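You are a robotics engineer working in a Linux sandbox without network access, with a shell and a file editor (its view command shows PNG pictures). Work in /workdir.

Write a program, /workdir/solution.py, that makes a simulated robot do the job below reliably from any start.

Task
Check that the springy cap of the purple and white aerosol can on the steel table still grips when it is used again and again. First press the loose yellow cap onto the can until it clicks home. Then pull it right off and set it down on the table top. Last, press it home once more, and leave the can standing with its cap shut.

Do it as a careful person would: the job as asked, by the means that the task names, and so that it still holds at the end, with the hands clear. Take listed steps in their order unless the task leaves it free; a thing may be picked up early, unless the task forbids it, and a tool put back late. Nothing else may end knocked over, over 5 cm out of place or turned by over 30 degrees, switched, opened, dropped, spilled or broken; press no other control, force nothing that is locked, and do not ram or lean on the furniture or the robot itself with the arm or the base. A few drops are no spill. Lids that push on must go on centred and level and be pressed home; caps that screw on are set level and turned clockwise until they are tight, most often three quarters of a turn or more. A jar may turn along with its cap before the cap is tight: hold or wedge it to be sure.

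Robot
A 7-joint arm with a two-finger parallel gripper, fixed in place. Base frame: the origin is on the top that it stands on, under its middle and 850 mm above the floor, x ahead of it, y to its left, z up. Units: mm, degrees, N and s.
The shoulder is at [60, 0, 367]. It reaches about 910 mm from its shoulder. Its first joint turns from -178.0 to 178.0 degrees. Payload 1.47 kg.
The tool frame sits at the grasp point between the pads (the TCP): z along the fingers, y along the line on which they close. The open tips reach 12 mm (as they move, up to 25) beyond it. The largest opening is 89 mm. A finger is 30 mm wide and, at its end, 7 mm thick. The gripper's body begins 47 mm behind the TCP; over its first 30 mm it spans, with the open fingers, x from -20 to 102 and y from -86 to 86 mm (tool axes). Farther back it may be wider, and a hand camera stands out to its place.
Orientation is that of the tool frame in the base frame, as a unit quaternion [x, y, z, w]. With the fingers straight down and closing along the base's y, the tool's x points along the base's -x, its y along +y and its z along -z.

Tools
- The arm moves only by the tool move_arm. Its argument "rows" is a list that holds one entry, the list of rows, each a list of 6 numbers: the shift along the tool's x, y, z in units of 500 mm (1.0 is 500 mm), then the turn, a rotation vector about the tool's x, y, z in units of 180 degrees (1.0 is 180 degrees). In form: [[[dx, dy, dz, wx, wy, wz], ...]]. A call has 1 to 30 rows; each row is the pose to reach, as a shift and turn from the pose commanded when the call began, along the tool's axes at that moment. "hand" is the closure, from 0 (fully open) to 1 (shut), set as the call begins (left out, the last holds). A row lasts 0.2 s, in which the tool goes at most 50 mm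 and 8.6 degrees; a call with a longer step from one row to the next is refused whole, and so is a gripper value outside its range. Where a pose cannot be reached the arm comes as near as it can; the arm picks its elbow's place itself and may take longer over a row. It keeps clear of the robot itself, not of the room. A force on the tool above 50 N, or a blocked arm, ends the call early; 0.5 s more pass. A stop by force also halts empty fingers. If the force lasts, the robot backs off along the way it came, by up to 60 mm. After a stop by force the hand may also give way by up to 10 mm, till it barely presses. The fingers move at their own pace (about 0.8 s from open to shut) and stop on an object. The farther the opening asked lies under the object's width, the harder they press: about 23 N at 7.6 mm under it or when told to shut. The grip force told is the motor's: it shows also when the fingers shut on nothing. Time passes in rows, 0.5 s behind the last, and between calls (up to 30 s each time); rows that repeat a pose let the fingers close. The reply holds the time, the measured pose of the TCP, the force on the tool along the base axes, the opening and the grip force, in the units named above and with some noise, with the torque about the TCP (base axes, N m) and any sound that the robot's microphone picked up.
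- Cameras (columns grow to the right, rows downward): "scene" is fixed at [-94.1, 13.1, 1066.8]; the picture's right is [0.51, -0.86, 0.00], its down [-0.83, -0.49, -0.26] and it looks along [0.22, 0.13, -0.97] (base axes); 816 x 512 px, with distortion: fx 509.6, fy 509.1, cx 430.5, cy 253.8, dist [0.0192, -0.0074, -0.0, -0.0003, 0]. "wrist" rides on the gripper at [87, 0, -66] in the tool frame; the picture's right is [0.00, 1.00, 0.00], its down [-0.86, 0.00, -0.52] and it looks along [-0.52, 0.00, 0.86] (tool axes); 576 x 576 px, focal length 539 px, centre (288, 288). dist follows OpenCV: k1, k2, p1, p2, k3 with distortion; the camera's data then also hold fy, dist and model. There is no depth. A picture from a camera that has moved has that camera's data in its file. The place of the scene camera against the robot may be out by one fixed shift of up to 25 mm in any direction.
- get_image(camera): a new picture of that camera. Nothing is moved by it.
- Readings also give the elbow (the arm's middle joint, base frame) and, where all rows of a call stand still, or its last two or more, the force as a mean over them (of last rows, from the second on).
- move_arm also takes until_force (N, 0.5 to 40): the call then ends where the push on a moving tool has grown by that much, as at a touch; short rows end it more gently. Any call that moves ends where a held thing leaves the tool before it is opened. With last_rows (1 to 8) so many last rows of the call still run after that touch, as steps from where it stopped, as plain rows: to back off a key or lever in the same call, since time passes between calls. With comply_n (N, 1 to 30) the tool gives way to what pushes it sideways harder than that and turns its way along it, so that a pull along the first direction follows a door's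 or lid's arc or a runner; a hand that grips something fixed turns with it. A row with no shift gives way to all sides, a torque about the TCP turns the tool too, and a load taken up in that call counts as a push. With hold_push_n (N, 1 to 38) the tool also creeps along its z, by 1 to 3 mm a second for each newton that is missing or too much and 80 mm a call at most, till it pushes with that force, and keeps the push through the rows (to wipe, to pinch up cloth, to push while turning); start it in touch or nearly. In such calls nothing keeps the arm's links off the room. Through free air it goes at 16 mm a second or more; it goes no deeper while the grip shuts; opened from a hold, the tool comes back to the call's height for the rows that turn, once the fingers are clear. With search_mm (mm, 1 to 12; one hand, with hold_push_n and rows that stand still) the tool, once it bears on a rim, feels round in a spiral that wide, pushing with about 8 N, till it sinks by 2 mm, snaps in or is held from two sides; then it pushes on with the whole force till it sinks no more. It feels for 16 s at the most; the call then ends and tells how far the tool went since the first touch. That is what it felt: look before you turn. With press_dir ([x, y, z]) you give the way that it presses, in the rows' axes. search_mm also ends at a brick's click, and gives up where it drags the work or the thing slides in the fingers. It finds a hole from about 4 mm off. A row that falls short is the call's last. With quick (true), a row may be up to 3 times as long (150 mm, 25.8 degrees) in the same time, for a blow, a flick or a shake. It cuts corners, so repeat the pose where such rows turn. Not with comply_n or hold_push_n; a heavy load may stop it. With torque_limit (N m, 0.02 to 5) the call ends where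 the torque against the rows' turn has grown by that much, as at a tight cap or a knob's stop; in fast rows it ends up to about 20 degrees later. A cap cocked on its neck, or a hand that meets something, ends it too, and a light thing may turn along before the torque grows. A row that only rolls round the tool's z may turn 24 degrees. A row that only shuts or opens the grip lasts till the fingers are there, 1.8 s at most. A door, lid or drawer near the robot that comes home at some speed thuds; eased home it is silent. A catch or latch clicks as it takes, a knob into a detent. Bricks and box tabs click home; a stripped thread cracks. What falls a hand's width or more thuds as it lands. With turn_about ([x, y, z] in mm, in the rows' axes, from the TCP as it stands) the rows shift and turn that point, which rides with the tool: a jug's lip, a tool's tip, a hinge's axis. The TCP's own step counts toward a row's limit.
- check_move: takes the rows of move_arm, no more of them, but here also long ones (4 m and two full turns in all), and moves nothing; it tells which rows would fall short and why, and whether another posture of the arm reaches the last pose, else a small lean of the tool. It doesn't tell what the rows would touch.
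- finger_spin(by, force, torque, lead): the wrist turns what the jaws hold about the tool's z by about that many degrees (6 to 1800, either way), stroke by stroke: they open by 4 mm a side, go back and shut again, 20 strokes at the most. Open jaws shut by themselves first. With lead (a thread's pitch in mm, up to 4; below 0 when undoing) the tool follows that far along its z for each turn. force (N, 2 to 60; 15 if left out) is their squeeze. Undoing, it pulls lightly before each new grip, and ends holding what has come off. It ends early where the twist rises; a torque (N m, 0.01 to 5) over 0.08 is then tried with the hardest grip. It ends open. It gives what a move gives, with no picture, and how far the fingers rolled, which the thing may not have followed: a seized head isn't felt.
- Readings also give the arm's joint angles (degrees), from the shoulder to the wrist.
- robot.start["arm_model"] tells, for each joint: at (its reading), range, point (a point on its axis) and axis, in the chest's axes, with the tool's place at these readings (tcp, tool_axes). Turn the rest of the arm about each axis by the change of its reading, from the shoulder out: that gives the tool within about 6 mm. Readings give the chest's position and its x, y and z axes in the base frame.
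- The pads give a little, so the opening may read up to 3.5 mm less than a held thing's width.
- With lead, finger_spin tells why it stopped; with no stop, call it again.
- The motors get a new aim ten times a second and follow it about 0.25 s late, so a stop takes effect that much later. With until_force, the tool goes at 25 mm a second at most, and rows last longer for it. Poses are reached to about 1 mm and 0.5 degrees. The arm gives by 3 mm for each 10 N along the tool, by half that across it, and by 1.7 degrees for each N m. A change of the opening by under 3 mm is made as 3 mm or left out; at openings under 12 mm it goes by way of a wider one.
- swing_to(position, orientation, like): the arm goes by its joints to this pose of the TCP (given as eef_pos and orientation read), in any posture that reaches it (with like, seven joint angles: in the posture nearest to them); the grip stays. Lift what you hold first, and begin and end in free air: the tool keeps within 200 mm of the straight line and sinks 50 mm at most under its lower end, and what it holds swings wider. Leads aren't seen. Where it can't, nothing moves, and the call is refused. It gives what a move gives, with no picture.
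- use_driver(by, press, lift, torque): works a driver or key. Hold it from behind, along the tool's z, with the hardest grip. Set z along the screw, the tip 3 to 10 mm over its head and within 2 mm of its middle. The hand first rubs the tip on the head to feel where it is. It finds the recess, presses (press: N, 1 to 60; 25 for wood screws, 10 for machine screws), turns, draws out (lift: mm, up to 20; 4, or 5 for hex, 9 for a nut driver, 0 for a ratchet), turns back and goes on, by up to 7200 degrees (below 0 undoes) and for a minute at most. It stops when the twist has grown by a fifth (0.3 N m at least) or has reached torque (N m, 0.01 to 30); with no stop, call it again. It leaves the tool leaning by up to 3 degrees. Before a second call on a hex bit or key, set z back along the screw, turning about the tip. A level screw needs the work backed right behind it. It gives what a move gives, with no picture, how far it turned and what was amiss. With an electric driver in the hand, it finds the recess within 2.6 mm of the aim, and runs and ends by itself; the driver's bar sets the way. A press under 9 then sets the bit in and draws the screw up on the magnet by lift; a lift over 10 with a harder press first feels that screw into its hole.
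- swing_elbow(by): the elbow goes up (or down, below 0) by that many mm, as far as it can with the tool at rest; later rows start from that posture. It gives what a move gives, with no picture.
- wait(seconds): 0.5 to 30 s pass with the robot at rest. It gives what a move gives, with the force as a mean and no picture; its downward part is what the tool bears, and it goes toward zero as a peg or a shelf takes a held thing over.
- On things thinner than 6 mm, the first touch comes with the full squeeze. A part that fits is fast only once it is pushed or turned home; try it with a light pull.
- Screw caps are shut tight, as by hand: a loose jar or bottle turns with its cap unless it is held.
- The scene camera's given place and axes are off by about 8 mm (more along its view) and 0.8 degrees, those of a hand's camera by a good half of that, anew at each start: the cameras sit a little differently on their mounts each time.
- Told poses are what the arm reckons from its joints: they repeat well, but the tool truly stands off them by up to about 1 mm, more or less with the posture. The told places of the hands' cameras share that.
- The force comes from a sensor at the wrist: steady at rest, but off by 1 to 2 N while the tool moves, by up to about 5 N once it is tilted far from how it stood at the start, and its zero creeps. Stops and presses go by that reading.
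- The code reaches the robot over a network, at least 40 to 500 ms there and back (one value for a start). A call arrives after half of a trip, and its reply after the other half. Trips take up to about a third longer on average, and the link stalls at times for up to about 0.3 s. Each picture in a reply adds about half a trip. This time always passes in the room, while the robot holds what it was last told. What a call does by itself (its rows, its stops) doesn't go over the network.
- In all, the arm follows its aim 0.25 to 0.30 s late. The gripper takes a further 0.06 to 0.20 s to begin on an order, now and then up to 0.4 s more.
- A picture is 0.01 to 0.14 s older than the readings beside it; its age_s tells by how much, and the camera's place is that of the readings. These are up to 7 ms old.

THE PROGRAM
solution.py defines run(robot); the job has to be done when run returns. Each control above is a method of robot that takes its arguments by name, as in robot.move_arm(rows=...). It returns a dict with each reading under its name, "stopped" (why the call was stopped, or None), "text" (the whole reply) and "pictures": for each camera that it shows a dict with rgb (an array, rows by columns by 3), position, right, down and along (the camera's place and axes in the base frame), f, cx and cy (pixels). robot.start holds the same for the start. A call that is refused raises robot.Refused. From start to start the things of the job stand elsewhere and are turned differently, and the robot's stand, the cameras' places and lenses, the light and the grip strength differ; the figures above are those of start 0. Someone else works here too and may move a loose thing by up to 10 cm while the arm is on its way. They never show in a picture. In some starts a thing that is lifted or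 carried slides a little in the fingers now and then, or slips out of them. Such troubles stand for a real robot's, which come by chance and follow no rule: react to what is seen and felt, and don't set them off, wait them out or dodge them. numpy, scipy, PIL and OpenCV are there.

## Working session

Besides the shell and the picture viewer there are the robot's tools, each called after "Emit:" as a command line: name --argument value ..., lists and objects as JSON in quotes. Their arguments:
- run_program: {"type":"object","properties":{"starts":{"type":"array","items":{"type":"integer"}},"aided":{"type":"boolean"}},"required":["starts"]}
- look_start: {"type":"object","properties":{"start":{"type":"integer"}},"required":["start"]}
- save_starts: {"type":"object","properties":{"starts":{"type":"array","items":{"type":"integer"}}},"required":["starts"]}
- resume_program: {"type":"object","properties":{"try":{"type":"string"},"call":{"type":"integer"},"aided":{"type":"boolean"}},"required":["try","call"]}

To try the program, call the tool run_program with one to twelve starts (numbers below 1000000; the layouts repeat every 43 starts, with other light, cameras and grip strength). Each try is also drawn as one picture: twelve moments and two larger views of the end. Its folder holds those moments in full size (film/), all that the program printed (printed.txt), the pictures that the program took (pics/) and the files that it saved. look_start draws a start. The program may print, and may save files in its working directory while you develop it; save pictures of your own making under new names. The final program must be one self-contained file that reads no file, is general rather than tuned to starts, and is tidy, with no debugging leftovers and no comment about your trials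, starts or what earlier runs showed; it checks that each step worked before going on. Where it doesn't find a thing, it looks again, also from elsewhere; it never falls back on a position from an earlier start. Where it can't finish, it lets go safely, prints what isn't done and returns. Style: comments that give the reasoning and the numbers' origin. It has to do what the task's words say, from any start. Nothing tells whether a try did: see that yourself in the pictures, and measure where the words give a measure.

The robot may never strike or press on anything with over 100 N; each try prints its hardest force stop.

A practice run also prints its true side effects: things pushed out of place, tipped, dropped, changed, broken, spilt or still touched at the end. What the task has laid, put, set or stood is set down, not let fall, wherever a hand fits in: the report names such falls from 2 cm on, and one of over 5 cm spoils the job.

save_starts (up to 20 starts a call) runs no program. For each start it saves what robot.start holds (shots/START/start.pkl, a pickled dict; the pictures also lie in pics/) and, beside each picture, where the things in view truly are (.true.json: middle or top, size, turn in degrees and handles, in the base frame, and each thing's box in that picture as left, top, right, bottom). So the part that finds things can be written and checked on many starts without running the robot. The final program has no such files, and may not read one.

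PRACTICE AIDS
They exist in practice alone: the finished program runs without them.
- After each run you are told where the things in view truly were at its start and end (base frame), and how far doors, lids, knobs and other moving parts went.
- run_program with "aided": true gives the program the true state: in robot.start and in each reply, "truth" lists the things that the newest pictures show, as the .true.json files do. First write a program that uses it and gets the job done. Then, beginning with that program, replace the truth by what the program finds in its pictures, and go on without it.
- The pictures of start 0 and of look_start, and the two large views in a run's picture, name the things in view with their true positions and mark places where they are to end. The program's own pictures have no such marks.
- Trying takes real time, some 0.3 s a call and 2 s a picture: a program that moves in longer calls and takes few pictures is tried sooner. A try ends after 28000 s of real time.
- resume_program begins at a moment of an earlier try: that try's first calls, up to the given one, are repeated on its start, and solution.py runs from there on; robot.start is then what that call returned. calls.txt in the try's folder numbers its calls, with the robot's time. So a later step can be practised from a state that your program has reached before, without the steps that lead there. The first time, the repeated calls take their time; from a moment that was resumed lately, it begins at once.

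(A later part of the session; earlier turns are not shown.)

```bash
cd /workdir/dev; wc -l main.py; sed -n 1,330p main.py
```

```text
944 main.py
"""Press the cap onto the aerosol can, pull it off, set it down and press it on again."""
from collections import namedtuple
from contextlib import suppress

import cv2
import numpy as np
from scipy.ndimage import map_coordinates
from scipy.optimize import least_squares
from scipy.spatial.transform import Rotation

UP = np.array([0.0, 0.0, 1.0])
ROUND = np.eye(3)
SHARP = 10
PASSES = ((8, False), (5, True), (3, True), (1.5, True), (1, True))

RADIUS = 33.0
CAP_HEIGHT = 60.0
CAN_HEIGHT = 230.0
SEAT = 200.0
BAND = (10.0, 152.0)
CAN_WEIGHT = 5.0

FIRST_AXIS = np.array([60.0, 0.0])
PLATE_LOW = np.array([-150.0, -129.0])
PLATE_HIGH = np.array([137.0, 212.0])
PLATE_TOP = 100.0

LEAN = 12.0
STEEP = 32.0
TIPPED = -35.0
GRIP = 33.0
TRAVEL = 320.0

OPEN = 89.0
LIGHT = 59.0
FIRM = 55.0


class Failure(Exception):
    """A step could not be done."""


# ---------------------------------------------------------------- geometry

def wrap(angle):
    return (angle + 180) % 360 - 180


def heading(angle):
    return np.array([np.cos(np.radians(angle)), np.sin(np.radians(angle))])


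def polar(place):
    x, y = place[:2] - FIRST_AXIS
    return np.degrees(np.arctan2(y, x)), np.hypot(x, y)


def distance(a, b):
    return np.linalg.norm(a[..., :2] - b[..., :2], axis=-1)


def at(place, height):
    return np.array([place[0], place[1], height])


def hand_axes(yaw, lean=LEAN):
    return Rotation.from_euler("ZXY", [yaw, 180, -lean], degrees=True)


def plate_gap(places):
    places = places[..., :2]
    beyond = np.maximum(PLATE_LOW - places, places - PLATE_HIGH)
    return np.linalg.norm(np.maximum(beyond, 0), axis=-1) + np.minimum(beyond.max(-1), 0)


def floor_under(places):
    return PLATE_TOP * (plate_gap(places) < 0)


def clear_of_plate(place, margin=RADIUS + 18):
    away, gap = place[:2] - np.clip(place[:2], PLATE_LOW, PLATE_HIGH), plate_gap(place)
    return place[:2] + away * (np.clip(margin - gap, 0, 42) / gap if gap > 0 else 0)


def within_reach(place):
    azimuth, radius = polar(clear_of_plate(place))
    return FIRST_AXIS + max(radius, 190) * heading(azimuth)


def line(corners, count):
    corners = np.array(corners, float)
    return np.concatenate([np.linspace(a, b, count) for a, b in zip(corners, corners[1:])])


HAND = np.concatenate([
    line([(-20, -86, -47), (20, -86, -47), (102, -45, -47), (102, 45, -47),
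          (20, 86, -47), (-20, 86, -47), (-20, -86, -47), (102, 0, -47)], 12),
    line([(-15, -55, 15), (15, -55, 15)], 3), line([(-15, 55, 15), (15, 55, 15)], 3),
    *(line([(x, y, -300), (x, y, -90)], 12) for x, y in 45 * heading(np.arange(90, 271, 45)).T)])


def bearing_cost(tcp, bearing, can=None, lean=LEAN):
    axes = hand_axes(polar(tcp)[0] + bearing, lean)
    hand = axes.apply(HAND) + tcp
    gap = np.maximum(plate_gap(hand), hand[:, 2] - PLATE_TOP).min()
    if can is not None and distance(can, tcp) > RADIUS:
        to_can = np.maximum(distance(hand, can) - RADIUS, hand[:, 2] - CAN_HEIGHT).min()
        if to_can < 0:
            return np.inf
        gap = min(gap, to_can)
    wrist = polar(tcp + axes.apply([0, 0, -247]))[1] - 76
    reach = distance(hand, FIRST_AXIS).max()
    return (8 * max(0, 25 - gap) + 40 * max(0, 3 - gap) + 3 * max(0, (170 if tcp[2] < 150 else 125) - wrist)
            + max(0, reach - 320) + 0.15 * abs(bearing))


def shunned(bearing, failed):
    return sum(300 for other in failed if abs(wrap(bearing - other)) < 35)


def best_bearings(cost, choices=range(-180, 181, 5)):
    costs = {bearing: cost(bearing) for bearing in choices}
    ranked = []
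    for bearing in sorted(costs, key=costs.get):
        if costs[bearing] < min(costs.values()) + 120 and all(abs(bearing - other) >= 20 for other in ranked):
            ranked.append(bearing)
    return ranked[:4]


def pose_at(azimuth, radius, height, bearing):
    return at(FIRST_AXIS + radius * heading(azimuth), height), hand_axes(azimuth + bearing)


def ring_pose(azimuth, bearing):
    return pose_at(azimuth, 215 - 35 * heading(bearing)[0], TRAVEL, bearing)


def plan_rub(can, rests):
    azimuth, radius = polar(can)
    via = FIRST_AXIS + min(radius, 240) * heading(azimuth)
    options = []
    for normal in np.array([(1, 0), (0, 1), (0, -1)], float):
        for slide in np.arange(-200, 201, 8):
            on_edge = np.clip(1000 * normal + slide * abs(normal[::-1]), PLATE_LOW + 12, PLATE_HIGH - 12)
            spot = on_edge + (12 + RADIUS) * normal
            way = np.linspace(via, spot + 8 * normal, 30)
            crowding = min(12 * k + max(0, 110 - distance(spot, rest)) for k, rest in enumerate(rests))
            cost = (distance(via, spot) + 20 * max(0, RADIUS + 5 - plate_gap(way[3:]).min())
                    + 20 * max(0, 150 - polar(spot)[1]) + 5 * crowding)
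            options.append((cost, via, spot, normal))
    return min(options, key=lambda option: option[0])[1:]


# ---------------------------------------------------------------- seeing

class Shape:
    def __init__(self, name, radius, low, high, solid):
        self.name, self.radius, self.low, self.high = name, radius, low, high
        self.solid = solid

    def outline(self, eye, count, frame):
        eye = eye @ np.linalg.inv(frame)
        facing = np.arctan2(eye[..., 1], eye[..., 0])[..., None]
        half = np.arccos(self.radius / np.maximum(np.hypot(eye[..., 0], eye[..., 1]), self.radius + 1))[..., None]
        t = (np.arange(count) + 0.5) / count
        bottom = 2 * t * (half - np.pi * (self.solid & (eye[..., 2:] < self.low))) - half
        top = 2 * t * (np.pi * (self.solid & (eye[..., 2:] > self.high)) - half) + half
        turn = facing[..., None] + np.stack([bottom, half + 0 * t, top, 0 * t - half], -2)
        z = self.low + (self.high - self.low) * np.stack([0 * t, t, 0 * t + 1, 1 - t])
        return np.stack([self.radius * np.cos(turn), self.radius * np.sin(turn), z + 0 * turn], -1) @ frame


CAP = Shape("cap", 32.7, 0.0, CAP_HEIGHT, True)
CAN = Shape("can", RADIUS, *BAND, False)
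COLLAR = Shape("collar", RADIUS, BAND[1], 194.0, False)
SKIRT = Shape("skirt", CAP.radius, 0.0, 58.5, False)


class Fit(namedtuple("Fit", "foot axis support")):
    @property
    def middle(self):
        return self.foot + CAP_HEIGHT / 2 * self.axis

    @property
    def lying(self):
        return abs(self.axis[2]) < 0.95

    @property
    def upright(self):
        return self.axis[2] >= 0.95

    @property
    def yaw(self):
        return np.degrees(np.arctan2(self.axis[1], self.axis[0]))


def grid_around(point, spread, step):
    steps = [np.arange(-half, half + 1, step) for half in spread]
    return point + np.stack(np.meshgrid(*steps), -1).reshape(-1, 3)


class Picture:
    def __init__(self, data):
        self.eye = np.array(data["position"], float)
        self.axes = np.array([data["right"], data["down"], data["along"]], float)
        self.focal = np.array([data["f"], data.get("fy", data["f"])], float)
        self.centre = np.array([data["cx"], data["cy"]], float)
        self.dist = data.get("dist", (0, 0, 0, 0, 0))
        rgb = np.asarray(data["rgb"], np.float32)
        self.size = np.array(rgb.shape[1::-1])
        top = rgb.max(2)
        grey = rgb[(top - rgb.min(2) < 0.25 * top) & (top > 50) & (top < 245)]
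        if len(grey) > 1000:
            rgb = rgb / np.median(grey / grey.mean(1, keepdims=True), axis=0)
        red, green, blue = self.colours = cv2.split(cv2.GaussianBlur(rgb, (0, 0), 0.8))
        excess = 2 * green - red - blue
        total = red + green + blue + 30
        self.tint = {CAP: excess, SKIRT: excess, CAN: -excess, COLLAR: red + green - 2 * blue}
        self.mask = {CAP: np.clip(np.minimum(excess, red - blue) / total / 0.07 - 0.5, 0, 1),
                     CAN: np.clip(np.minimum(-excess, 4 * (blue - green)) / total / 0.11 - 0.5, 0, 1)}

    def pixels(self, points):
        seen = (points - self.eye) @ self.axes.T
        xy = np.clip(seen[..., :2] / np.maximum(seen[..., 2:], 1), -1.5, 1.5)
        r2 = (xy ** 2).sum(-1, keepdims=True)
        k1, k2, _, _, k3 = self.dist
        return xy * (1 + r2 * (k1 + r2 * (k2 + r2 * k3))) * self.focal + self.centre

    def inside(self, pixels):
        return ((pixels > 1) & (pixels < self.size - 2)).all(-1)

    @staticmethod
    def sample(image, pixels):
        flat = map_coordinates(image, [pixels[..., 1].ravel(), pixels[..., 0].ravel()], order=1)
        return flat.reshape(pixels.shape[:-1])

    def contour(self, points):
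        pixels = self.pixels(points)
        along = np.gradient(pixels, axis=-2)
        normals = along[..., ::-1] * [-1, 1] / (np.linalg.norm(along, axis=-1, keepdims=True) + 1e-9)
        scale = self.focal[0] / np.linalg.norm(points - self.eye, axis=-1, keepdims=True)
        return pixels, normals, scale

    def best_match(self, shape, feet, frame=ROUND):
        pixels, normals, scale = self.contour(shape.outline(self.eye - feet, 10, frame) + feet[:, None, None])
        inner, middle, outer = (pixels + normals * scale * mm for mm in (-4, -1.5, 4))
        mask = self.mask[shape]
        gain = np.maximum(self.sample(mask, inner), self.sample(mask, middle)) - self.sample(mask, outer)
        weight = (self.inside(inner) & self.inside(outer)) * np.array([[0.5], [1], [1.5], [1]])
        scores = (gain * weight).sum((1, 2)) / np.maximum(weight.sum((1, 2)), 24)
        return feet[scores.argmax()], scores.max()

    def search(self, shape):
        feet = grid_around(at(FIRST_AXIS, 0), (520, 520, 0), 4.0)
        feet[:, 2] = floor_under(feet)
        feet = feet[(distance(feet, FIRST_AXIS) < 520) & ((feet[:, 2] == 0) | (shape is CAP))]
        near = cv2.dilate(np.uint8(self.mask[shape] > 0.5), np.ones((15, 15)))
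        axis = np.outer(np.linspace(shape.low, shape.high, 6), UP)
        feet = feet[self.sample(near, self.pixels(feet[:, None] + axis)).any(1)]
        return self.best_match(shape, feet) if len(feet) else (None, 0.0)

    def edges(self, shape, points, reach, sharp):
        pixels, normals, scale = self.contour(points)
        offsets = np.maximum(reach * scale, 3) * np.linspace(-1, 1, 41)
        probes = pixels[..., None, :] + normals[..., None, :] * offsets[..., None]
        slope = lambda image: np.gradient(self.sample(image, probes), axis=-1) / np.gradient(offsets, axis=-1)
        strength = -slope(self.tint[shape])
        if sharp:
            strength[1::2] = np.linalg.norm([slope(colour)[1::2] for colour in self.colours], axis=0)
        peak = strength.max(-1, keepdims=True)
        best = np.take_along_axis(offsets, strength.argmax(-1)[..., None], -1)
        crest = np.maximum(strength - 0.6 * peak, 0) * (abs(offsets - best) < 2.5) + 1e-9
        found = pixels + normals * (crest * offsets).sum(-1, keepdims=True) / crest.sum(-1, keepdims=True)
        inner, outer = (self.sample(self.tint[shape], found + normals * px) for px in (-3, 3))
        good = (inner > 20) & (outer < 0.55 * inner)
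        if sharp:
            good[1::2] = peak[1::2, :, 0] > SHARP
        return found, normals, good & self.inside(probes).all(-1)

    def fit(self, shape, foot, doubts, frame=ROUND):
        pose = np.array([*foot, 0.0, 0.0])
        prior, doubt = pose.copy(), np.array([30, 30, *doubts])
        tilt = lambda trial: Rotation.from_rotvec(trial[3:] @ frame[:2], degrees=True)
        for reach, sharp in PASSES:
            turn = tilt(pose)
            runs = []
            for part in (CAN, COLLAR) if shape is CAN else (shape,):
                own = part.outline(turn.inv().apply(self.eye - pose[:3]), 30, frame)
                runs.append((own, *self.edges(part, own @ turn.as_matrix().T + pose[:3], reach, sharp)))
            own, found, normals, good = map(np.concatenate, zip(*runs))
            if good.sum() < 20:
                return None

            def misses(trial):
                points = tilt(trial).apply(own[good]) + trial[:3]
                return ((self.pixels(points) - found[good]) * normals[good]).sum(1)

            def misfit(trial):
                off = misses(trial) / (0.5 * reach)
                return np.r_[np.sign(off) * np.sqrt(np.log1p(off ** 2)) * 0.25 * reach, (trial - prior) / doubt]

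            pose = least_squares(misfit, pose, max_nfev=30).x
        hits = good.copy()
        hits[good] = abs(misses(pose)) < 1.2
        return Fit(pose[:3], tilt(pose).apply(frame[2]), hits.mean(1))

    def standing_can(self, guess=None):
        foot, score = self.search(CAN)
        starts = [] if guess is None else [at(guess, 0)]
        if score > 0.15:
            away = at(foot - self.eye, 0) / max(distance(foot, self.eye), 1)
            starts += [foot + shift * away for shift in (0, 16, -16)]
        fits = [fit for fit in (self.fit(CAN, start, (4, 0.5, 0.5)) for start in starts) if fit and abs(fit.foot[2]) < 22]
        best = max(fits, key=lambda fit: fit.support.sum(), default=None)
        return best if best and best.support[2] > 0.3 and best.support.sum() > 2.8 else None

    def cap_near(self, rim, spread, part=CAP, frame=ROUND, doubts=(20, 4, 4)):
        foot, score = self.best_match(CAP, grid_around(rim, spread, 3.0), frame)
        return self.fit(part, foot, doubts, frame) if score > 0.3 else None

    def tipped_caps(self, foot, tilt):
        middle = foot + heading(tilt) @ [CAP_HEIGHT / 2, RADIUS] * UP
        matches = []
        for yaw in np.linspace(0, 180 if tilt == 90 else 360, 12, endpoint=False):
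            frame = Rotation.from_euler("yz", [tilt, yaw], degrees=True).as_matrix().T
            feet = grid_around(middle - CAP_HEIGHT / 2 * frame[2], (40, 40, 0), 4.0)
            matches.append((*self.best_match(CAP, feet, frame), frame))
        fits = [self.fit(CAP, start, (4, 20, 0.5 if tilt == 90 else 20), frame)
                for start, _, frame in sorted(matches, key=lambda match: -match[1])[:2]]
        return [fit for fit in fits if fit and fit.support.sum() > (2 if tilt == 90 else 2.6)
```

```bash
cd /workdir/dev; sed -n 330,700p main.py
```

```text
        return [fit for fit in fits if fit and fit.support.sum() > (2 if tilt == 90 else 2.6)
                and abs(fit.middle[2] - middle[2]) < 22]

    def loose_cap(self):
        foot, score = self.search(CAP)
        if score < 0.2:
            return None
        fit = self.fit(CAP, foot, (4, 0.5, 0.5))
        standing = [fit] if fit and fit.support[2] > 0.5 and abs(fit.foot[2] - floor_under(fit.foot)) < 22 else []
        fits = standing + self.tipped_caps(foot, 90) or self.tipped_caps(foot, 40)
        return max(fits, key=lambda fit: fit.support.sum() + 0.5 * (not fit.lying), default=None)

    def by_its_ends(self, cap):
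        toward = cap.axis * np.sign(cap.axis @ (self.eye - cap.middle))
        across = np.linalg.svd(toward[None])[2][1:]
        rays = heading(np.arange(0, 360, 15)).T @ across
        radii = np.array([20, 23, 26, 29.5, 30.5, 31.5, 32.5])[:, None, None]
        pixels = self.pixels(cap.middle + CAP_HEIGHT / 2 * toward + radii * rays)
        light = self.sample(self.colours[1], pixels)[:, self.inside(pixels).all(0)]
        self.ratio = np.median(light[:3].mean(0) / light[3:].max(0)) if light.size else 1
        axis = -toward if self.ratio < 0.75 else toward
        return Fit(cap.middle - CAP_HEIGHT / 2 * axis, axis, cap.support)


# ---------------------------------------------------------------- moving

class Arm:
    def __init__(self, robot):
        self.robot = robot
        self.state = robot.start
        self.model = robot.start["arm_model"]
        self.chest = np.array(robot.start["chest position"], float)
        self.opening = OPEN
        self.holding = False
        self.sounds = ""

    @property
    def position(self):
        return np.array(self.state["eef_pos"], float)

    @property
    def axes(self):
        return Rotation.from_quat(self.state["orientation"])

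    @property
    def yaw(self):
        x, y, _ = self.axes.apply([0, 1, 0])
        return np.degrees(np.arctan2(x, -y))

    @property
    def bearing(self):
        bearing = wrap(self.yaw - polar(self.position)[0])
        if abs(bearing) > 120 and bearing * self.state["joint angles"][6] > 0:
            bearing -= 360 * np.sign(bearing)
        return bearing

    @property
    def faces_right(self):
        return self.state["joint angles"][0] < -44

    @property
    def force(self):
        return np.array(self.state.get("mean force", self.state["force"]), float)

    def listen(self, reply):
        self.sounds += reply.get("text", "").partition("heard")[2].partition("\n")[0]
        return reply

    def look(self, camera="wrist"):
        return Picture(self.listen(self.robot.get_image(camera=camera))["pictures"][camera])

    def command(self, control, **arguments):
        self.state = self.listen(control(**arguments))
        stopped = self.state["stopped"] or ""
        if self.holding and self.state["grasp_force"] < 1:
            self.grip(max(self.opening - 4, 45))
        return stopped

    def closure(self, opening):
        self.opening = opening
        return 1 - opening / OPEN

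    def grip(self, opening):
        self.holding = False
        self.command(self.robot.move_arm, rows=[[[0] * 6] * 4], hand=self.closure(opening))
        self.holding = opening < OPEN and self.state["grasp_force"] > 1

    def rows(self, poses):
        back = self.axes.inv()
        return [[np.r_[back.apply(place - self.position) / 500, (back * axes).as_rotvec() / np.pi].tolist()
                 for place, axes in poses]]

    def miss(self, pose):
        return np.linalg.norm(pose[0] - self.position) + 2 * np.degrees((pose[1].inv() * self.axes).magnitude())

    def follow(self, poses, step=40.0, settle=0, **options):
        path, (start, begin) = [], (self.position, self.axes)
        for end, finish in poses:
            turn = (begin.inv() * finish).as_rotvec(degrees=True)
            count = int(max(np.linalg.norm(end - start) / step, np.linalg.norm(turn) / 7.5)) + 1
            path += [(start + t * (end - start), begin * Rotation.from_rotvec(t * turn, degrees=True))
                     for t in np.arange(1, count + 1) / count]
            start, begin = end, finish
        hitches = 0
        while path:
            part, path = path[:24], path[24:]
            stopped = self.command(self.robot.move_arm, rows=self.rows(part + part[-1:] * (0 if path else settle)),
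                                   **options)
            options.pop("hand", None)
            if hitches < 4 and ("robot's body" in stopped or "left the tool" in stopped and self.holding):
                hitches += 1
                if "robot's body" in stopped:
                    self.command(self.robot.swing_elbow, by=-15)
                path = part[np.argmin([self.miss(pose) for pose in part]):] + path
            elif stopped or self.miss(part[-1]) > 12:
                return False
        return True

    def move(self, position, axes=None, **options):
        return self.follow([(position, self.axes if axes is None else axes)], **options)

    def reaches(self, poses):
        return "fall short" not in self.robot.check_move(rows=self.rows(poses))["text"]

    def posture(self, pose, guess, first_range):
        model = self.model
        joints = list(zip(model["at"], np.array(model["point"]), np.array(model["axis"])))

        def misfit(angles):
            tcp, axes = np.array(model["tcp"]), Rotation.from_matrix(np.transpose(model["tool_axes"]))
            for angle, (rest, point, axis) in zip(angles[::-1], joints[::-1]):
                turn = Rotation.from_rotvec(axis * (angle - rest), degrees=True)
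                tcp, axes = turn.apply(tcp - point) + point, turn * axes
            return np.r_[tcp + self.chest - pose[0], 3 * (axes.inv() * pose[1]).as_rotvec(degrees=True), 0.05 * angles[2]]

        low, high = np.transpose(model["range"]) + [[20], [-20]]
        low[0], high[0] = first_range
        high[3] += 10
        found = least_squares(misfit, np.clip(guess, low + 1, high - 1), bounds=(low, high), xtol=1e-4)
        return found.x if np.linalg.norm(found.fun) < 15 else None

    def swing(self, pose, bearing, right):
        for margin in (0, 10, 20):
            like = self.posture(pose, [polar(pose[0])[0], -40, 0, 130, 0, 100, -bearing],
                                (-155, -92 - margin) if right else (-8 + margin, 155))
            if like is None:
                break
            with suppress(self.robot.Refused):
                for _ in range(3):
                    stopped = self.command(self.robot.swing_to, position=pose[0].tolist(),
                                           orientation=pose[1].as_quat().tolist(), like=like.tolist())
                    if not ("left the tool" in stopped and self.holding):
                        break
                return not stopped and self.miss(pose) < 12
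        return False

    def leave_start(self):
        if abs(self.bearing) < 80 and polar(self.position)[1] > 350:
            self.move(self.position - at(60 * heading(self.yaw), 0), step=15)

    def draw_in(self):
        poses = [(at(self.position, max(self.position[2], TRAVEL)), self.axes)]
        ring = ring_pose(polar(self.position)[0], self.bearing)
        if polar(self.position)[1] > polar(ring[0])[1] + 25:
            poses.append(ring)
        if self.miss(poses[-1]) > 10:
            self.follow(poses)

    def swing_round(self, azimuth, bearing, right):
        held = self.holding
        self.draw_in()
        if right != self.faces_right:
            for side, height in ((not right, 480), (not right, 695), (right, 695), (right, 480)):
                if not self.swing(pose_at(-102 if side else 0, 125, height, 0), 0, side):
                    return False
        return self.holding == held and self.swing(ring_pose(azimuth, bearing), bearing, right)

    def sides(self, azimuth):
        return [right for right in (self.faces_right, not self.faces_right)
                if (azimuth < -48 if right else azimuth > -112)]

    def go_over(self, tcp, hover, bearings, lean=LEAN, offset=0):
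        held, azimuth = self.holding, polar(tcp)[0]
        tries = [(side, bearing) for side in self.sides(azimuth) for bearing in bearings]
        if bearings and distance(self.position, tcp) < 60 and abs(bearings[0] - self.bearing) < 25:
            tries.insert(0, (None, bearings[0]))
        for side, bearing in tries:
            if side is not None and not self.swing_round(azimuth, bearing, side):
                if self.holding != held:
                    return False
                continue
            yaw = azimuth + bearing
            over = at(tcp[:2] + offset * heading(yaw), max(hover, self.position[2] if side is None else TRAVEL))
            way = [(at(self.position, over[2]), self.axes), (over, hand_axes(yaw))]
            down = [(over + t * (tcp - over), hand_axes(yaw, LEAN + min(t + offset / 45, 1) * (lean - LEAN)))
                    for t in (1 / 3, 2 / 3, 1)]
            if self.reaches(way + down) and self.follow(way + [(at(over, hover), hand_axes(yaw))]):
                return True
            if self.holding != held:
                return False
        return False


# ---------------------------------------------------------------- the job

class Job:
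    def __init__(self, robot):
        self.arm = Arm(robot)
        self.can = None
        self.cap = None
        self.homes = None
        self.route = []
        self.normal = None
        self.can_bearing = None
        self.empty_force = 0.0

    def debug(self, *a):
        pass

    # -- finding

    def cap_on_can(self, picture, can):
        seat = can.foot + SEAT * can.axis
        cap = picture.cap_near(seat, (6, 6, 12))
        self.debug("seated", cap)
        if cap:
            self.debug("diff", cap.foot - seat)
        return cap if cap and cap.support.sum() > 2.2 and np.linalg.norm(cap.foot - seat) < 20 else None

    def note(self):
        picture = self.arm.look()
        can, cap = picture.standing_can(self.can), None
        self.debug("can", can)
        if can:
            self.can = can.foot[:2]
        if not self.arm.holding:
            cap = can and self.cap_on_can(picture, can) or picture.loose_cap()
            if cap:
                cap = self.cap = picture.by_its_ends(cap)
            self.debug("cap %.2f" % getattr(picture, "ratio", 0), cap)
        return {CAN: can, CAP: cap}

    def find(self, shape):
        arm, tried = self.arm, []
        known = self.can if shape is CAN else self.cap and self.cap.middle
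        last = polar(arm.position if known is None else known)[0]
        sweep = sorted(range(-120, 111, 23), key=lambda aim: abs(aim - last))
        if known is not None:
            sweep.insert(0, last)
        while sweep and len(tried) < 16:
            hint, score = arm.look("scene").search(shape)
            fresh = score > 0.1 and all(abs(polar(hint)[0] - aim) > 6 for aim in tried)
            aim = polar(hint)[0] if fresh else sweep.pop(0)
            tried.append(aim)
            side = -1 if aim > 60 or arm.faces_right else 1
            view = aim + side * (10 if arm.holding else 38)
            if any(arm.swing_round(view, 90 * side, right) for right in arm.sides(view)) and self.note()[shape]:
                return
        raise Failure(f"the {shape.name} cannot be found")

    def go_over(self, *goal, **options):
        held = self.arm.holding
        if not self.arm.go_over(*goal, **options) and held == self.arm.holding:
            raise Failure("the arm cannot get there")

    def go_over_can(self, hover, failed=()):
        tcp = at(self.can, SEAT + GRIP)
        usual = self.arm.bearing if self.can_bearing is None else self.can_bearing
        pull = 0.05 if self.can_bearing is None else 1
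        bearings = best_bearings(
            lambda bearing: bearing_cost(tcp, bearing) + pull * abs(bearing - usual) + shunned(bearing, failed))
        self.go_over(tcp, hover, bearings, offset=15 * self.arm.holding)

    # -- the cap alone

    def cap_bearings(self, cap, tcp, lean, blocked):
        def cost(bearing):
            return (bearing_cost(tcp, bearing, self.can, lean) + 0.05 * abs(bearing - self.arm.bearing)
                    + shunned(bearing, blocked))

        if lean == STEEP:
            return best_bearings(cost, (-10, 0, 10))
        if not cap.lying:
            return best_bearings(cost)
        detour = {wrap(cap.yaw - polar(tcp)[0] + turn): extra for turn, extra in ((0, 0), (180, 35), (90, 70), (-90, 70))}
        return best_bearings(lambda bearing: cost(bearing) + detour[bearing], detour)

    def grasp_cap(self):
        arm, blocked = self.arm, []
        for _ in range(8):
            if arm.opening < OPEN:
                arm.grip(OPEN)
            aim = self.cap
            floor = SEAT if aim.middle[2] > SEAT else floor_under(aim.middle)
            hover = min(floor + 140, SEAT + 95)
            lean, offset = (STEEP, 45) if polar(aim.middle)[1] < 150 else (LEAN, 0)
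            tcp = at(clear_of_plate(aim.middle, 26), floor + GRIP)
            self.go_over(tcp, max(hover, 270), self.cap_bearings(aim, tcp, lean, blocked), lean, offset)
            if not arm.move(at(arm.position, hover), until_force=10):
                blocked.append(arm.bearing)
                continue
            cap = self.note()[CAP]
            if not cap:
                self.find(CAN)
                self.find(CAP)
                continue
            quarters = round(wrap(arm.yaw - cap.yaw) / 90) * cap.lying
            turn = wrap(cap.yaw + 90 * quarters - arm.yaw) * cap.lying
            yaw = arm.yaw + (np.clip(turn, -12, 12) if lean == STEEP else turn)
            if np.linalg.norm(cap.middle - aim.middle) > 25 or cap.lying != aim.lying or abs(yaw - arm.yaw) > 20:
                continue
            by_ends = quarters % 2
            rise = 0 if cap.upright else 6 if abs(cap.axis[2]) < 0.3 and not by_ends else 18
            tcp = at(clear_of_plate(cap.middle - 6 * cap.axis * (not by_ends), 26), floor + GRIP + rise)
            arm.move(at(tcp[:2] + 0.6 * offset * heading(yaw), floor + 95), hand_axes(yaw, lean))
            if arm.move(tcp, hand_axes(yaw, lean), until_force=8):
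                arm.grip(LIGHT - 4 * by_ends)
                clear = tcp if floor else at(clear_of_plate(tcp), tcp[2])
                if arm.follow([(clear + 10 * UP, arm.axes), (clear + 45 * UP, arm.axes)], step=20) and arm.holding:
                    self.homes = self.homes or [within_reach(clear), within_reach(self.can)]
                    return cap, lean
            else:
                blocked.append(arm.bearing)
            self.let_go()
            self.find(CAP)
        raise Failure("the cap could not be picked up")

    def pick_cap(self):
        for _ in range(8):
            cap, lean = self.grasp_cap()
            if cap.upright and lean == LEAN:
                return
            self.set_down_cap(lean if cap.upright else TIPPED)
        raise Failure("the cap could not be stood upright")

    def held_cap(self, picture):
        width = self.arm.state["grip_width"]
        frame = Rotation.from_euler("z", -self.arm.yaw, degrees=True).as_matrix()
        frame[1] *= width / (2 * RADIUS) if width < 63 else 1
        rim = self.arm.position - (GRIP + 12) * UP
        held = self.arm.holding and picture.cap_near(rim, (15, 15, 30), SKIRT, frame, (20, 0.7, 4))
        self.debug("held", held)
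        return held if held and held.support[0] > 0.4 else None

    def rests(self, lean):
        places = [place for place in np.linspace(*self.homes, 6) if plate_gap(place) > RADIUS + 15 and polar(place)[1] > 160]
        if lean != LEAN:
            places += [clear_of_plate(place, 105) for place in places]
        room = min(100, max(distance(place, self.can) for place in places))
        choices = []
        for place in places:
            def cost(bearing):
                return (sum(bearing_cost(at(place, GRIP), bearing, self.can, each) for each in {lean, LEAN})
                        + 0.1 * abs(bearing - self.arm.bearing) + 2 * distance(place, self.homes[0]))
            bearings = best_bearings(cost)
            if bearings and distance(place, self.can) >= room:
                choices.append((cost(bearings[0]), place, bearings))
        return [choice[1:] for choice in sorted(choices, key=lambda choice: choice[0])]

    def lower_cap(self, rest, bearings, lean):
        arm, tcp = self.arm, at(rest, GRIP)
        if not arm.go_over(tcp, 270, bearings, lean):
            return False
        self.cap = Fit(at(rest, 0), UP, None)
        held = lean == LEAN and self.held_cap(arm.look())
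        tcp = at(tcp, 0) + arm.position - held.foot if held else tcp + 20 * UP
        if arm.holding and arm.move(tcp + 35 * UP, hand_axes(arm.yaw, lean), step=25, until_force=10):
            arm.move(at(tcp, 20), step=5, until_force=4)
        return arm.holding and arm.position[2] < tcp[2] + 25

    def set_down_cap(self, lean=LEAN):
```

```bash
cd /workdir/dev; sed -n 700,1100p main.py; cat mk.sh dbg.py x5.py ed.py brief.py
```

```text
    def set_down_cap(self, lean=LEAN):
        arm = self.arm
        placed = any(arm.holding and self.lower_cap(*choice, lean) for choice in self.rests(lean))
        if arm.holding and not placed:
            raise Failure("there is no room to set the cap down")
        if placed and lean == TIPPED:
            arm.move(arm.position - at(22 * heading(arm.yaw), 12), step=3, until_force=8)
        arm.grip(OPEN)
        back = arm.position + 30 * UP + arm.axes.apply([0, 0, -15])
        arm.follow([(back, arm.axes), (at(arm.position, max(140, back[2])), hand_axes(arm.yaw))], step=20)
        if not self.note()[CAP]:
            self.find(CAP)
        return placed and self.cap.upright

    # -- pressing

    def line_up(self):
        arm = self.arm
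        free = arm.force
        for _ in range(8):
            picture = arm.look()
            held, can = self.held_cap(picture), picture.standing_can(self.can)
            self.debug("can", can)
            if arm.holding and (not can or distance(can.foot, arm.position) > 50):
                self.find(CAN)
                self.go_over_can(305)
                free = arm.force
                continue
            if not held or np.linalg.norm(arm.force - free) > 3:
                return None
            self.can = can.foot[:2]
            seat = can.foot + SEAT * can.axis
            gap, off = held.foot[2] - seat[2], distance(held.foot, seat)
            lean = np.cross(held.axis, can.axis)
            self.debug("diff", held.foot - seat)
            if gap > 40 and np.linalg.norm(lean) > np.radians(4):
                turn = Rotation.from_rotvec(lean)
                wrist = seat + (turn * arm.axes).apply([0, 0, -150])
                if polar(wrist)[1] > max(330, polar(seat)[1] - 20):
                    return None
                arm.move(at(seat, held.foot[2]) + turn.apply(arm.position - held.foot), turn * arm.axes, step=10)
            elif gap < 25 and off < 1.2:
                return at(0.5 * (seat - held.foot), -gap)
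            else:
                over = arm.position + at(seat - held.foot, 0) * (1 if gap > 25 or off > 2 else 0.7)
                down = over + (18 - gap) * UP * (off < 35)
                arm.follow([(over, arm.axes), (down, arm.axes)], step=15, settle=1)
        return None

    def press_cap(self):
        arm, failed = self.arm, []
        for _ in range(8):
            if not arm.holding:
                self.pick_cap()
            self.go_over_can(305, failed)
            way = self.line_up()
            if arm.holding:
                failed.append(arm.bearing)
            if way is not None:
                arm.sounds, over = "", arm.position + at(way, 0)
                arm.follow([(over, arm.axes), (over + (way[2] - 12) * UP, arm.axes)], step=2, until_force=17,
                           hand=arm.closure(FIRM))
                if "snap" in arm.sounds:
                    self.release()
                    return
                arm.move(at(arm.position, TRAVEL), step=20, hand=arm.closure(LIGHT))
            elif arm.holding:
                self.set_down_cap()
            if not arm.holding and arm.opening < OPEN:
                self.release()
                if not self.note()[CAP]:
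                    self.find(CAP)
        raise Failure("the cap did not click home")

    def release(self):
        arm = self.arm
        arm.grip(OPEN)
        arm.follow([(at(arm.position, max(arm.position[2], SEAT + 70)), arm.axes),
                    (at(arm.position, SEAT + 95), hand_axes(arm.yaw))], step=20)

    def over_shut_can(self):
        for _ in range(4):
            picture = self.arm.look()
            can = picture.standing_can(self.can)
            self.debug("can", can)
            cap = can and self.cap_on_can(picture, can)
            seat = can and can.foot + SEAT * can.axis
            if cap and np.linalg.norm(cap.foot - seat) < 9:
                self.can = can.foot[:2]
                if distance(seat, self.arm.position) < 30:
                    return seat
            else:
                self.find(CAN)
            self.go_over_can(SEAT + 95)
        raise Failure("the can is not seen standing with its cap shut")

    # -- the can by its cap

    def bears_can(self):
        load = self.empty_force - self.arm.force[2]
        if abs(load - CAN_WEIGHT) < 1.2:
            self.empty_force -= 0.5 * (load - CAN_WEIGHT)
        return self.arm.holding and load > 0.6 * CAN_WEIGHT and "pop" not in self.arm.sounds

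    def grip_can(self):
        arm = self.arm
        for _ in range(4):
            seat = self.over_shut_can()
            axes = hand_axes(arm.yaw)
            arm.move(at(seat, SEAT + 90), axes)
            if arm.move(at(seat, SEAT + GRIP), axes, until_force=8, settle=3):
                self.empty_force = arm.force[2]
                arm.grip(FIRM)
                if arm.holding:
                    return
            self.release()
        raise Failure("the capped can could not be gripped")

    def lift(self):
        self.arm.move(self.arm.position + 10 * UP, step=2.2, settle=2)

    def carry(self, route):
        arm = self.arm
        height, twist = arm.position[2], arm.bearing - self.can_bearing
        nearest = np.argmin([distance(place, arm.position) + abs(bearing - self.can_bearing) for place, bearing in route])
        for place, bearing in route[nearest:]:
            axes = hand_axes(polar(place)[0] + bearing + twist)
            if not self.bears_can() or not arm.move(at(place, height), axes, step=13):
                return False
            self.can, self.can_bearing = arm.position[:2], bearing
        return self.bears_can()

    def stand_can(self, force):
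        self.arm.move(self.arm.position - 40 * UP, step=2, until_force=force)

    def rub(self):
        arm, inward = self.arm, -at(self.normal, 0)
        self.stand_can(4)
        axes, start = hand_axes(arm.yaw), arm.position + 5 * UP
        lever = (start[2] - 82) * UP

        def pose(depth, tilt, rise):
            turn = Rotation.from_rotvec(tilt * np.cross(inward, UP), degrees=True)
            return start - lever + turn.apply(lever) + depth * inward + rise * UP, turn * axes

        arm.move(start, axes, step=2.2)
        arm.move(*pose(0, 4, 0), step=2.2, settle=3)
        free, depth, tilt, push = arm.force, 2.0, 4.0, 0.0
        for _ in range(18):
            low = pose(depth, tilt, 0)
            tilt -= push > 0.7
            if not arm.follow([low, pose(depth, tilt, 10)], step=2.5, settle=2) or not self.bears_can():
                return
            push = (free - arm.force) @ inward
            self.debug("push", "%.1f %.1f %.1f" % (depth, tilt, push))
            if not arm.follow([pose(depth - 4, tilt, 10), pose(depth - 4, tilt, 0)], step=6) or not self.bears_can():
                return
            depth += 1.5 if push < 0.7 else 0.5 if push < 2 else -1
            if tilt < -1:
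                break
        arm.move(start, axes, step=4)

    def pull_cap(self):
        arm = self.arm
        for _ in range(10):
            self.grip_can()
            if not self.route:
                self.homes[1] = within_reach(arm.position)
                via, spot, self.normal = plan_rub(arm.position[:2], self.homes)
                self.route = self.plan_route(arm.position[:2], via, spot + 7 * self.normal)
                self.can_bearing = arm.bearing
            arm.sounds = ""
            self.lift()
            if self.carry(self.route):
                self.rub()
            if "pop" in arm.sounds:
                arm.move(at(arm.position, SEAT + 105), step=10, hand=arm.closure(LIGHT))
                if not self.note()[CAN]:
                    self.find(CAN)
                return
            if arm.holding:
                self.stand_can(17)
            self.release()
        raise Failure("the cap did not come off")

    def plan_route(self, home, via, end):
        first = self.arm.bearing
        last = best_bearings(lambda bearing: bearing_cost(at(end, SEAT + GRIP), bearing) + 0.05 * abs(bearing - first))[0]
        lengths = np.cumsum([0, distance(home, via), distance(via, end)]) + [0, 0.01, 0.02]
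        count = int(max(lengths[-1] / 25, abs(last - first) / 8)) + 2
        return [(np.array([np.interp(t * lengths[-1], lengths, part) for part in zip(home, via, end)]),
                 first + (last - first) * t * t) for t in np.linspace(0, 1, count)]

    def return_can(self):
        arm = self.arm
        for attempt in range(6):
            if distance(self.can, self.route[0][0]) < (15 if attempt else 0):
                return
            self.grip_can()
            arm.sounds = ""
            self.lift()
            if not self.carry(self.route[::-1]) and "pop" in arm.sounds:
                self.press_cap()
                continue
            if arm.holding:
                self.stand_can(17)
            self.release()
        raise Failure("the can is not back in its place")

    def let_go(self):
        if self.arm.holding:
            self.arm.move(at(self.arm.position, 10), step=5, until_force=6)
        self.arm.grip(OPEN)

    def give_up(self):
        with suppress(Failure):
            if self.arm.holding and self.homes and self.arm.position[2] > SEAT + 80:
                self.set_down_cap()
        self.let_go()


def run(robot):
    job = Job(robot)
    try:
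        job.arm.leave_start()
        job.find(CAN)
        if job.cap is None:
            job.find(CAP)
        job.press_cap()
        job.pull_cap()
        for _ in range(3):
            if not job.arm.holding:
                job.arm.grip(OPEN)
                job.find(CAP)
                job.pick_cap()
            if job.set_down_cap():
                break
        job.press_cap()
        job.return_can()
        job.over_shut_can()
        print("Done")
    except (Failure, robot.Refused) as reason:
        print("Not done:", reason)
        job.give_up()
    job.arm.draw_in()
cat /workdir/dev/main.py /workdir/dev/dbg.py > /workdir/solution.py


# ---- development logging (not part of the final program)
import sys, json, builtins
_log = open('log.txt', 'w')
def print(*a):
    builtins.print(*a, file=_log, flush=True)
    if a and isinstance(a[0], str) and (a[0].startswith(('Done', 'Not', '!'))): builtins.print(*a)
np.set_printoptions(precision=1, suppress=True, linewidth=200)
MODEL = {'at': [61.01, -27.9, -29.81, 118.78, -13.46, 86.06, -144.97], 'range': [[-175.0, 175.0], [-116.0, 118.0], [-175.0, 175.0], [-3.0, 181.0], [-175.0, 175.0], [-95.0, 178.0], [-175.0, 175.0]], 'point': [[60.0, 0.0, 0.0], [60.0, 0.0, 0.0], [-6.5, -119.9, 259.0], [35.9, -97.4, 280.3], [330.1, 87.4, 331.6], [330.1, 87.4, 331.6], [392.2, 131.1, 234.5]], 'axis': [[0.0, 0.0, 1.0], [-0.8747, 0.4847, 0.0], [-0.2268, -0.4093, 0.8838], [-0.546, 0.8049, 0.2326], [0.8161, 0.5737, -0.0697], [-0.5751, 0.8181, 0.0004], [-0.001, -0.0002, -1.0]], 'slides': [False, False, False, False, False, False, False], 'tcp': [392.0, 131.1, 84.7], 'tool_axes': [[-1.0, -0.0014, 0.001], [-0.0014, 1.0, -0.0002], [-0.001, -0.0002, -1.0]]}
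LIMIT = 700
class Spy:
    def __init__(s, r):
        s.r = r; s.start = r.start; s.Refused = r.Refused; s.n = 0; s.start.setdefault('arm_model', MODEL); s.truth = {}; s.log = []; s.last = r.start
    def where(s):
        f = sys._getframe(2); names = []
        while f and f.f_code.co_name != 'run':
            if f.f_code.co_name not in ('follow', 'move', 'shift', 'g', '<genexpr>', 'swing', 'swing_round', 'look', 'command'): names.append(f.f_code.co_name)
            f = f.f_back
        return '/'.join(names[::-1]).replace('go_over/go_over', 'go_over').replace('go_over_can/', '')
    def __getattr__(s, name):
        def g(**k):
            s.n += 1
            if s.n > LIMIT: raise RuntimeError('too many calls')
            try: o = getattr(s.r, name)(**k)
            except s.r.Refused as e:
                print(s.n, s.where(), 'REFUSED', name, str(e)[:100], np.round(k.get('like', 0))); raise
            if name == 'get_image':
                s.truth = {t['name']: t for t in o.get('truth', []) or [] if t['name'] in ('lid', 'aerosol can')}
                s.log.append(dict(n=s.n, cam=k['camera'], where=s.where(), truth=s.truth, p=list(s.last['eef_pos']), q=list(s.last['orientation']), w=s.last['grip_width']))
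                json.dump(s.log, open('piclog.json', 'w'), default=lambda a: np.asarray(a).tolist())
                print(s.n, s.where(), 'PIC', k['camera'], [(n[:3], t['centre'], t['tilt']) for n, t in s.truth.items()])
            elif name == 'check_move':
                if 'short' in o['text']: print(s.n, s.where(), 'CHECK', o['text'][:130])
            elif 'eef_pos' in o:
                s.last = o
                extra = [l[:110] for l in o['text'].split('\n') if l.startswith('heard') or 'reach' in l]
                print(s.n, 't%.0f' % o['time'], s.where() + ('' if name == 'move_arm' else '/' + name), np.array(o['eef_pos']), 'F', np.array(o.get('mean force', o['force'])), 'w', o['grip_width'], 'g', o['grasp_force'],
                      np.round(o['joint angles']).astype(int) if 'go_over' in s.where() or name == 'swing_to' else '', (o['stopped'] or '')[:64], extra or '')
            return o
        return g
def _debug(self, tag, f):
    print('    ', tag, *([f.foot, np.degrees(f.axis[:2]), 'sup', f.support] if isinstance(f, Fit) else [f]))
Job.debug = _debug
_run = run
def run(robot):
    _run(Spy(robot))

# experiment: firm rubs with the pads facing the stand
LIMIT = 5000
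def rub(self):
    arm, inward = self.arm, -at(self.normal, 0); P = []
    self.stand_can(4)
    yaw = min(YAWS, key=lambda y: abs(wrap(y - arm.yaw)))
    axes, start = hand_axes(yaw), arm.position + 5 * UP
    arm.move(start, step=2.2); arm.move(start, axes, settle=3)
    free, depth = arm.force, 5.0
    for _ in range(12):
        low = start + depth * inward
        arm.move(low, axes, step=2.5)
        if 'pop' in arm.sounds: P.append('POPin'); break
        arm.move(low + 14 * UP, axes, step=STEP)
        if 'pop' in arm.sounds: P.append('POP'); break
        push = (free - arm.force) @ inward; P.append('%.1f/%.1f' % (push, -arm.force[2]))
        arm.follow([(low + 14 * UP - 6 * inward, axes), (low - 6 * inward, axes)], step=5)
        if 'pop' in arm.sounds: P.append('POPback'); break
        depth += 2.5
        if push > 7: break
    builtins.print('yaw %.0f' % yaw, *P); self.k += 1
    if 'pop' not in arm.sounds: arm.move(start, axes, step=4)
    if self.k >= ROUNDS: raise SystemExit
Job.rub = rub
def run(robot):
    robot = Spy(robot); job = Job(robot); job.k = 0; job.arm.leave_start(); job.find(CAN); job.cap or job.find(CAP); job.press_cap()
    with suppress(SystemExit):
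        while True:
            job.pull_cap(); job.press_cap()
class Ed:
    def __init__(s,f='/workdir/dev/main.py'):s.f=f;s.s=open(f).read()
    def rep(s,a,b,n=1):
        assert s.s.count(a)==n,(s.s.count(a),a);s.s=s.s.replace(a,b)
    def cut(s,a,b,new):
        assert s.s.count(a)==1,(s.s.count(a),a)
        i=s.s.index(a);j=s.s.index(b,i);s.s=s.s[:i]+new+s.s[j:]
    def save(s):open(s.f,'w').write(s.s)
import sys,glob,re
# short account of each run
for run in sorted(sum((glob.glob('/workdir/runs/%s*'%a) for a in sys.argv[1:]),[])):
    L=open(run+('/log.txt' if glob.glob(run+'/log.txt') else '/printed.txt')).read().split('\n');out=[];strokes=0;t='?';last=None
    for i,l in enumerate(L):
        m=re.match(r'(\d+) t(\d+) (\S*) \[(.*?)\]',l)
        if m:
            n,t,w,p=m.groups();p=[round(float(x)) for x in p.split()];tail=w.split('/')[-1]
            if tail=='press_cap' and p[2]<260:
                d=[x for x in L[max(0,i-2):i] if 'diff' in x];out.append('%s:PRESS%s'%(n,'+' if 'snap' in l else '-FAIL z%d%s'%(p[2],d[-1].split('diff')[1] if d else '')))
            elif 'heard' in l:out.append('%s:%s@%s'%(n,l.split('heard')[1][2:-2],tail)+('%d'%((strokes)//2) if 'rub' in w else str(p)))
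            if tail=='rub':strokes+=1
            if 'reach' in l:out.append('%s:SHORT@%s'%(n,w))
            if tail=='swing_to' and p[2]>600:out.append('^')
            if 'left the tool' in l:out.append('%s:LOST@%s'%(n,w))
            elif 'stopped' in l and not any(w.endswith(x) for x in('press_cap','stand_can','lower_cap')):out.append('%s:STOP@%s'%(n,w))
            if 'pick_cap/set_down_cap/grip' in w:out.append('%s:TIP'%n)
            elif 'press_cap/set_down_cap/grip' in w:out.append('%s:REGRIP'%n)
        elif 'PIC scene' in l:out.append('%s:F'%l.split()[0])
        elif ' CHECK ' in l or 'REFUSED' in l:out.append('%s:%s'%(l.split()[0],l.split()[2][:3]))
        elif l and not l[0].isdigit() and not l.startswith('    '):out.append(l[:100])
    print(run.split('/')[-1],'t',t,'pics',sum('PIC' in l for l in L),' '.join(out)[:600])
```

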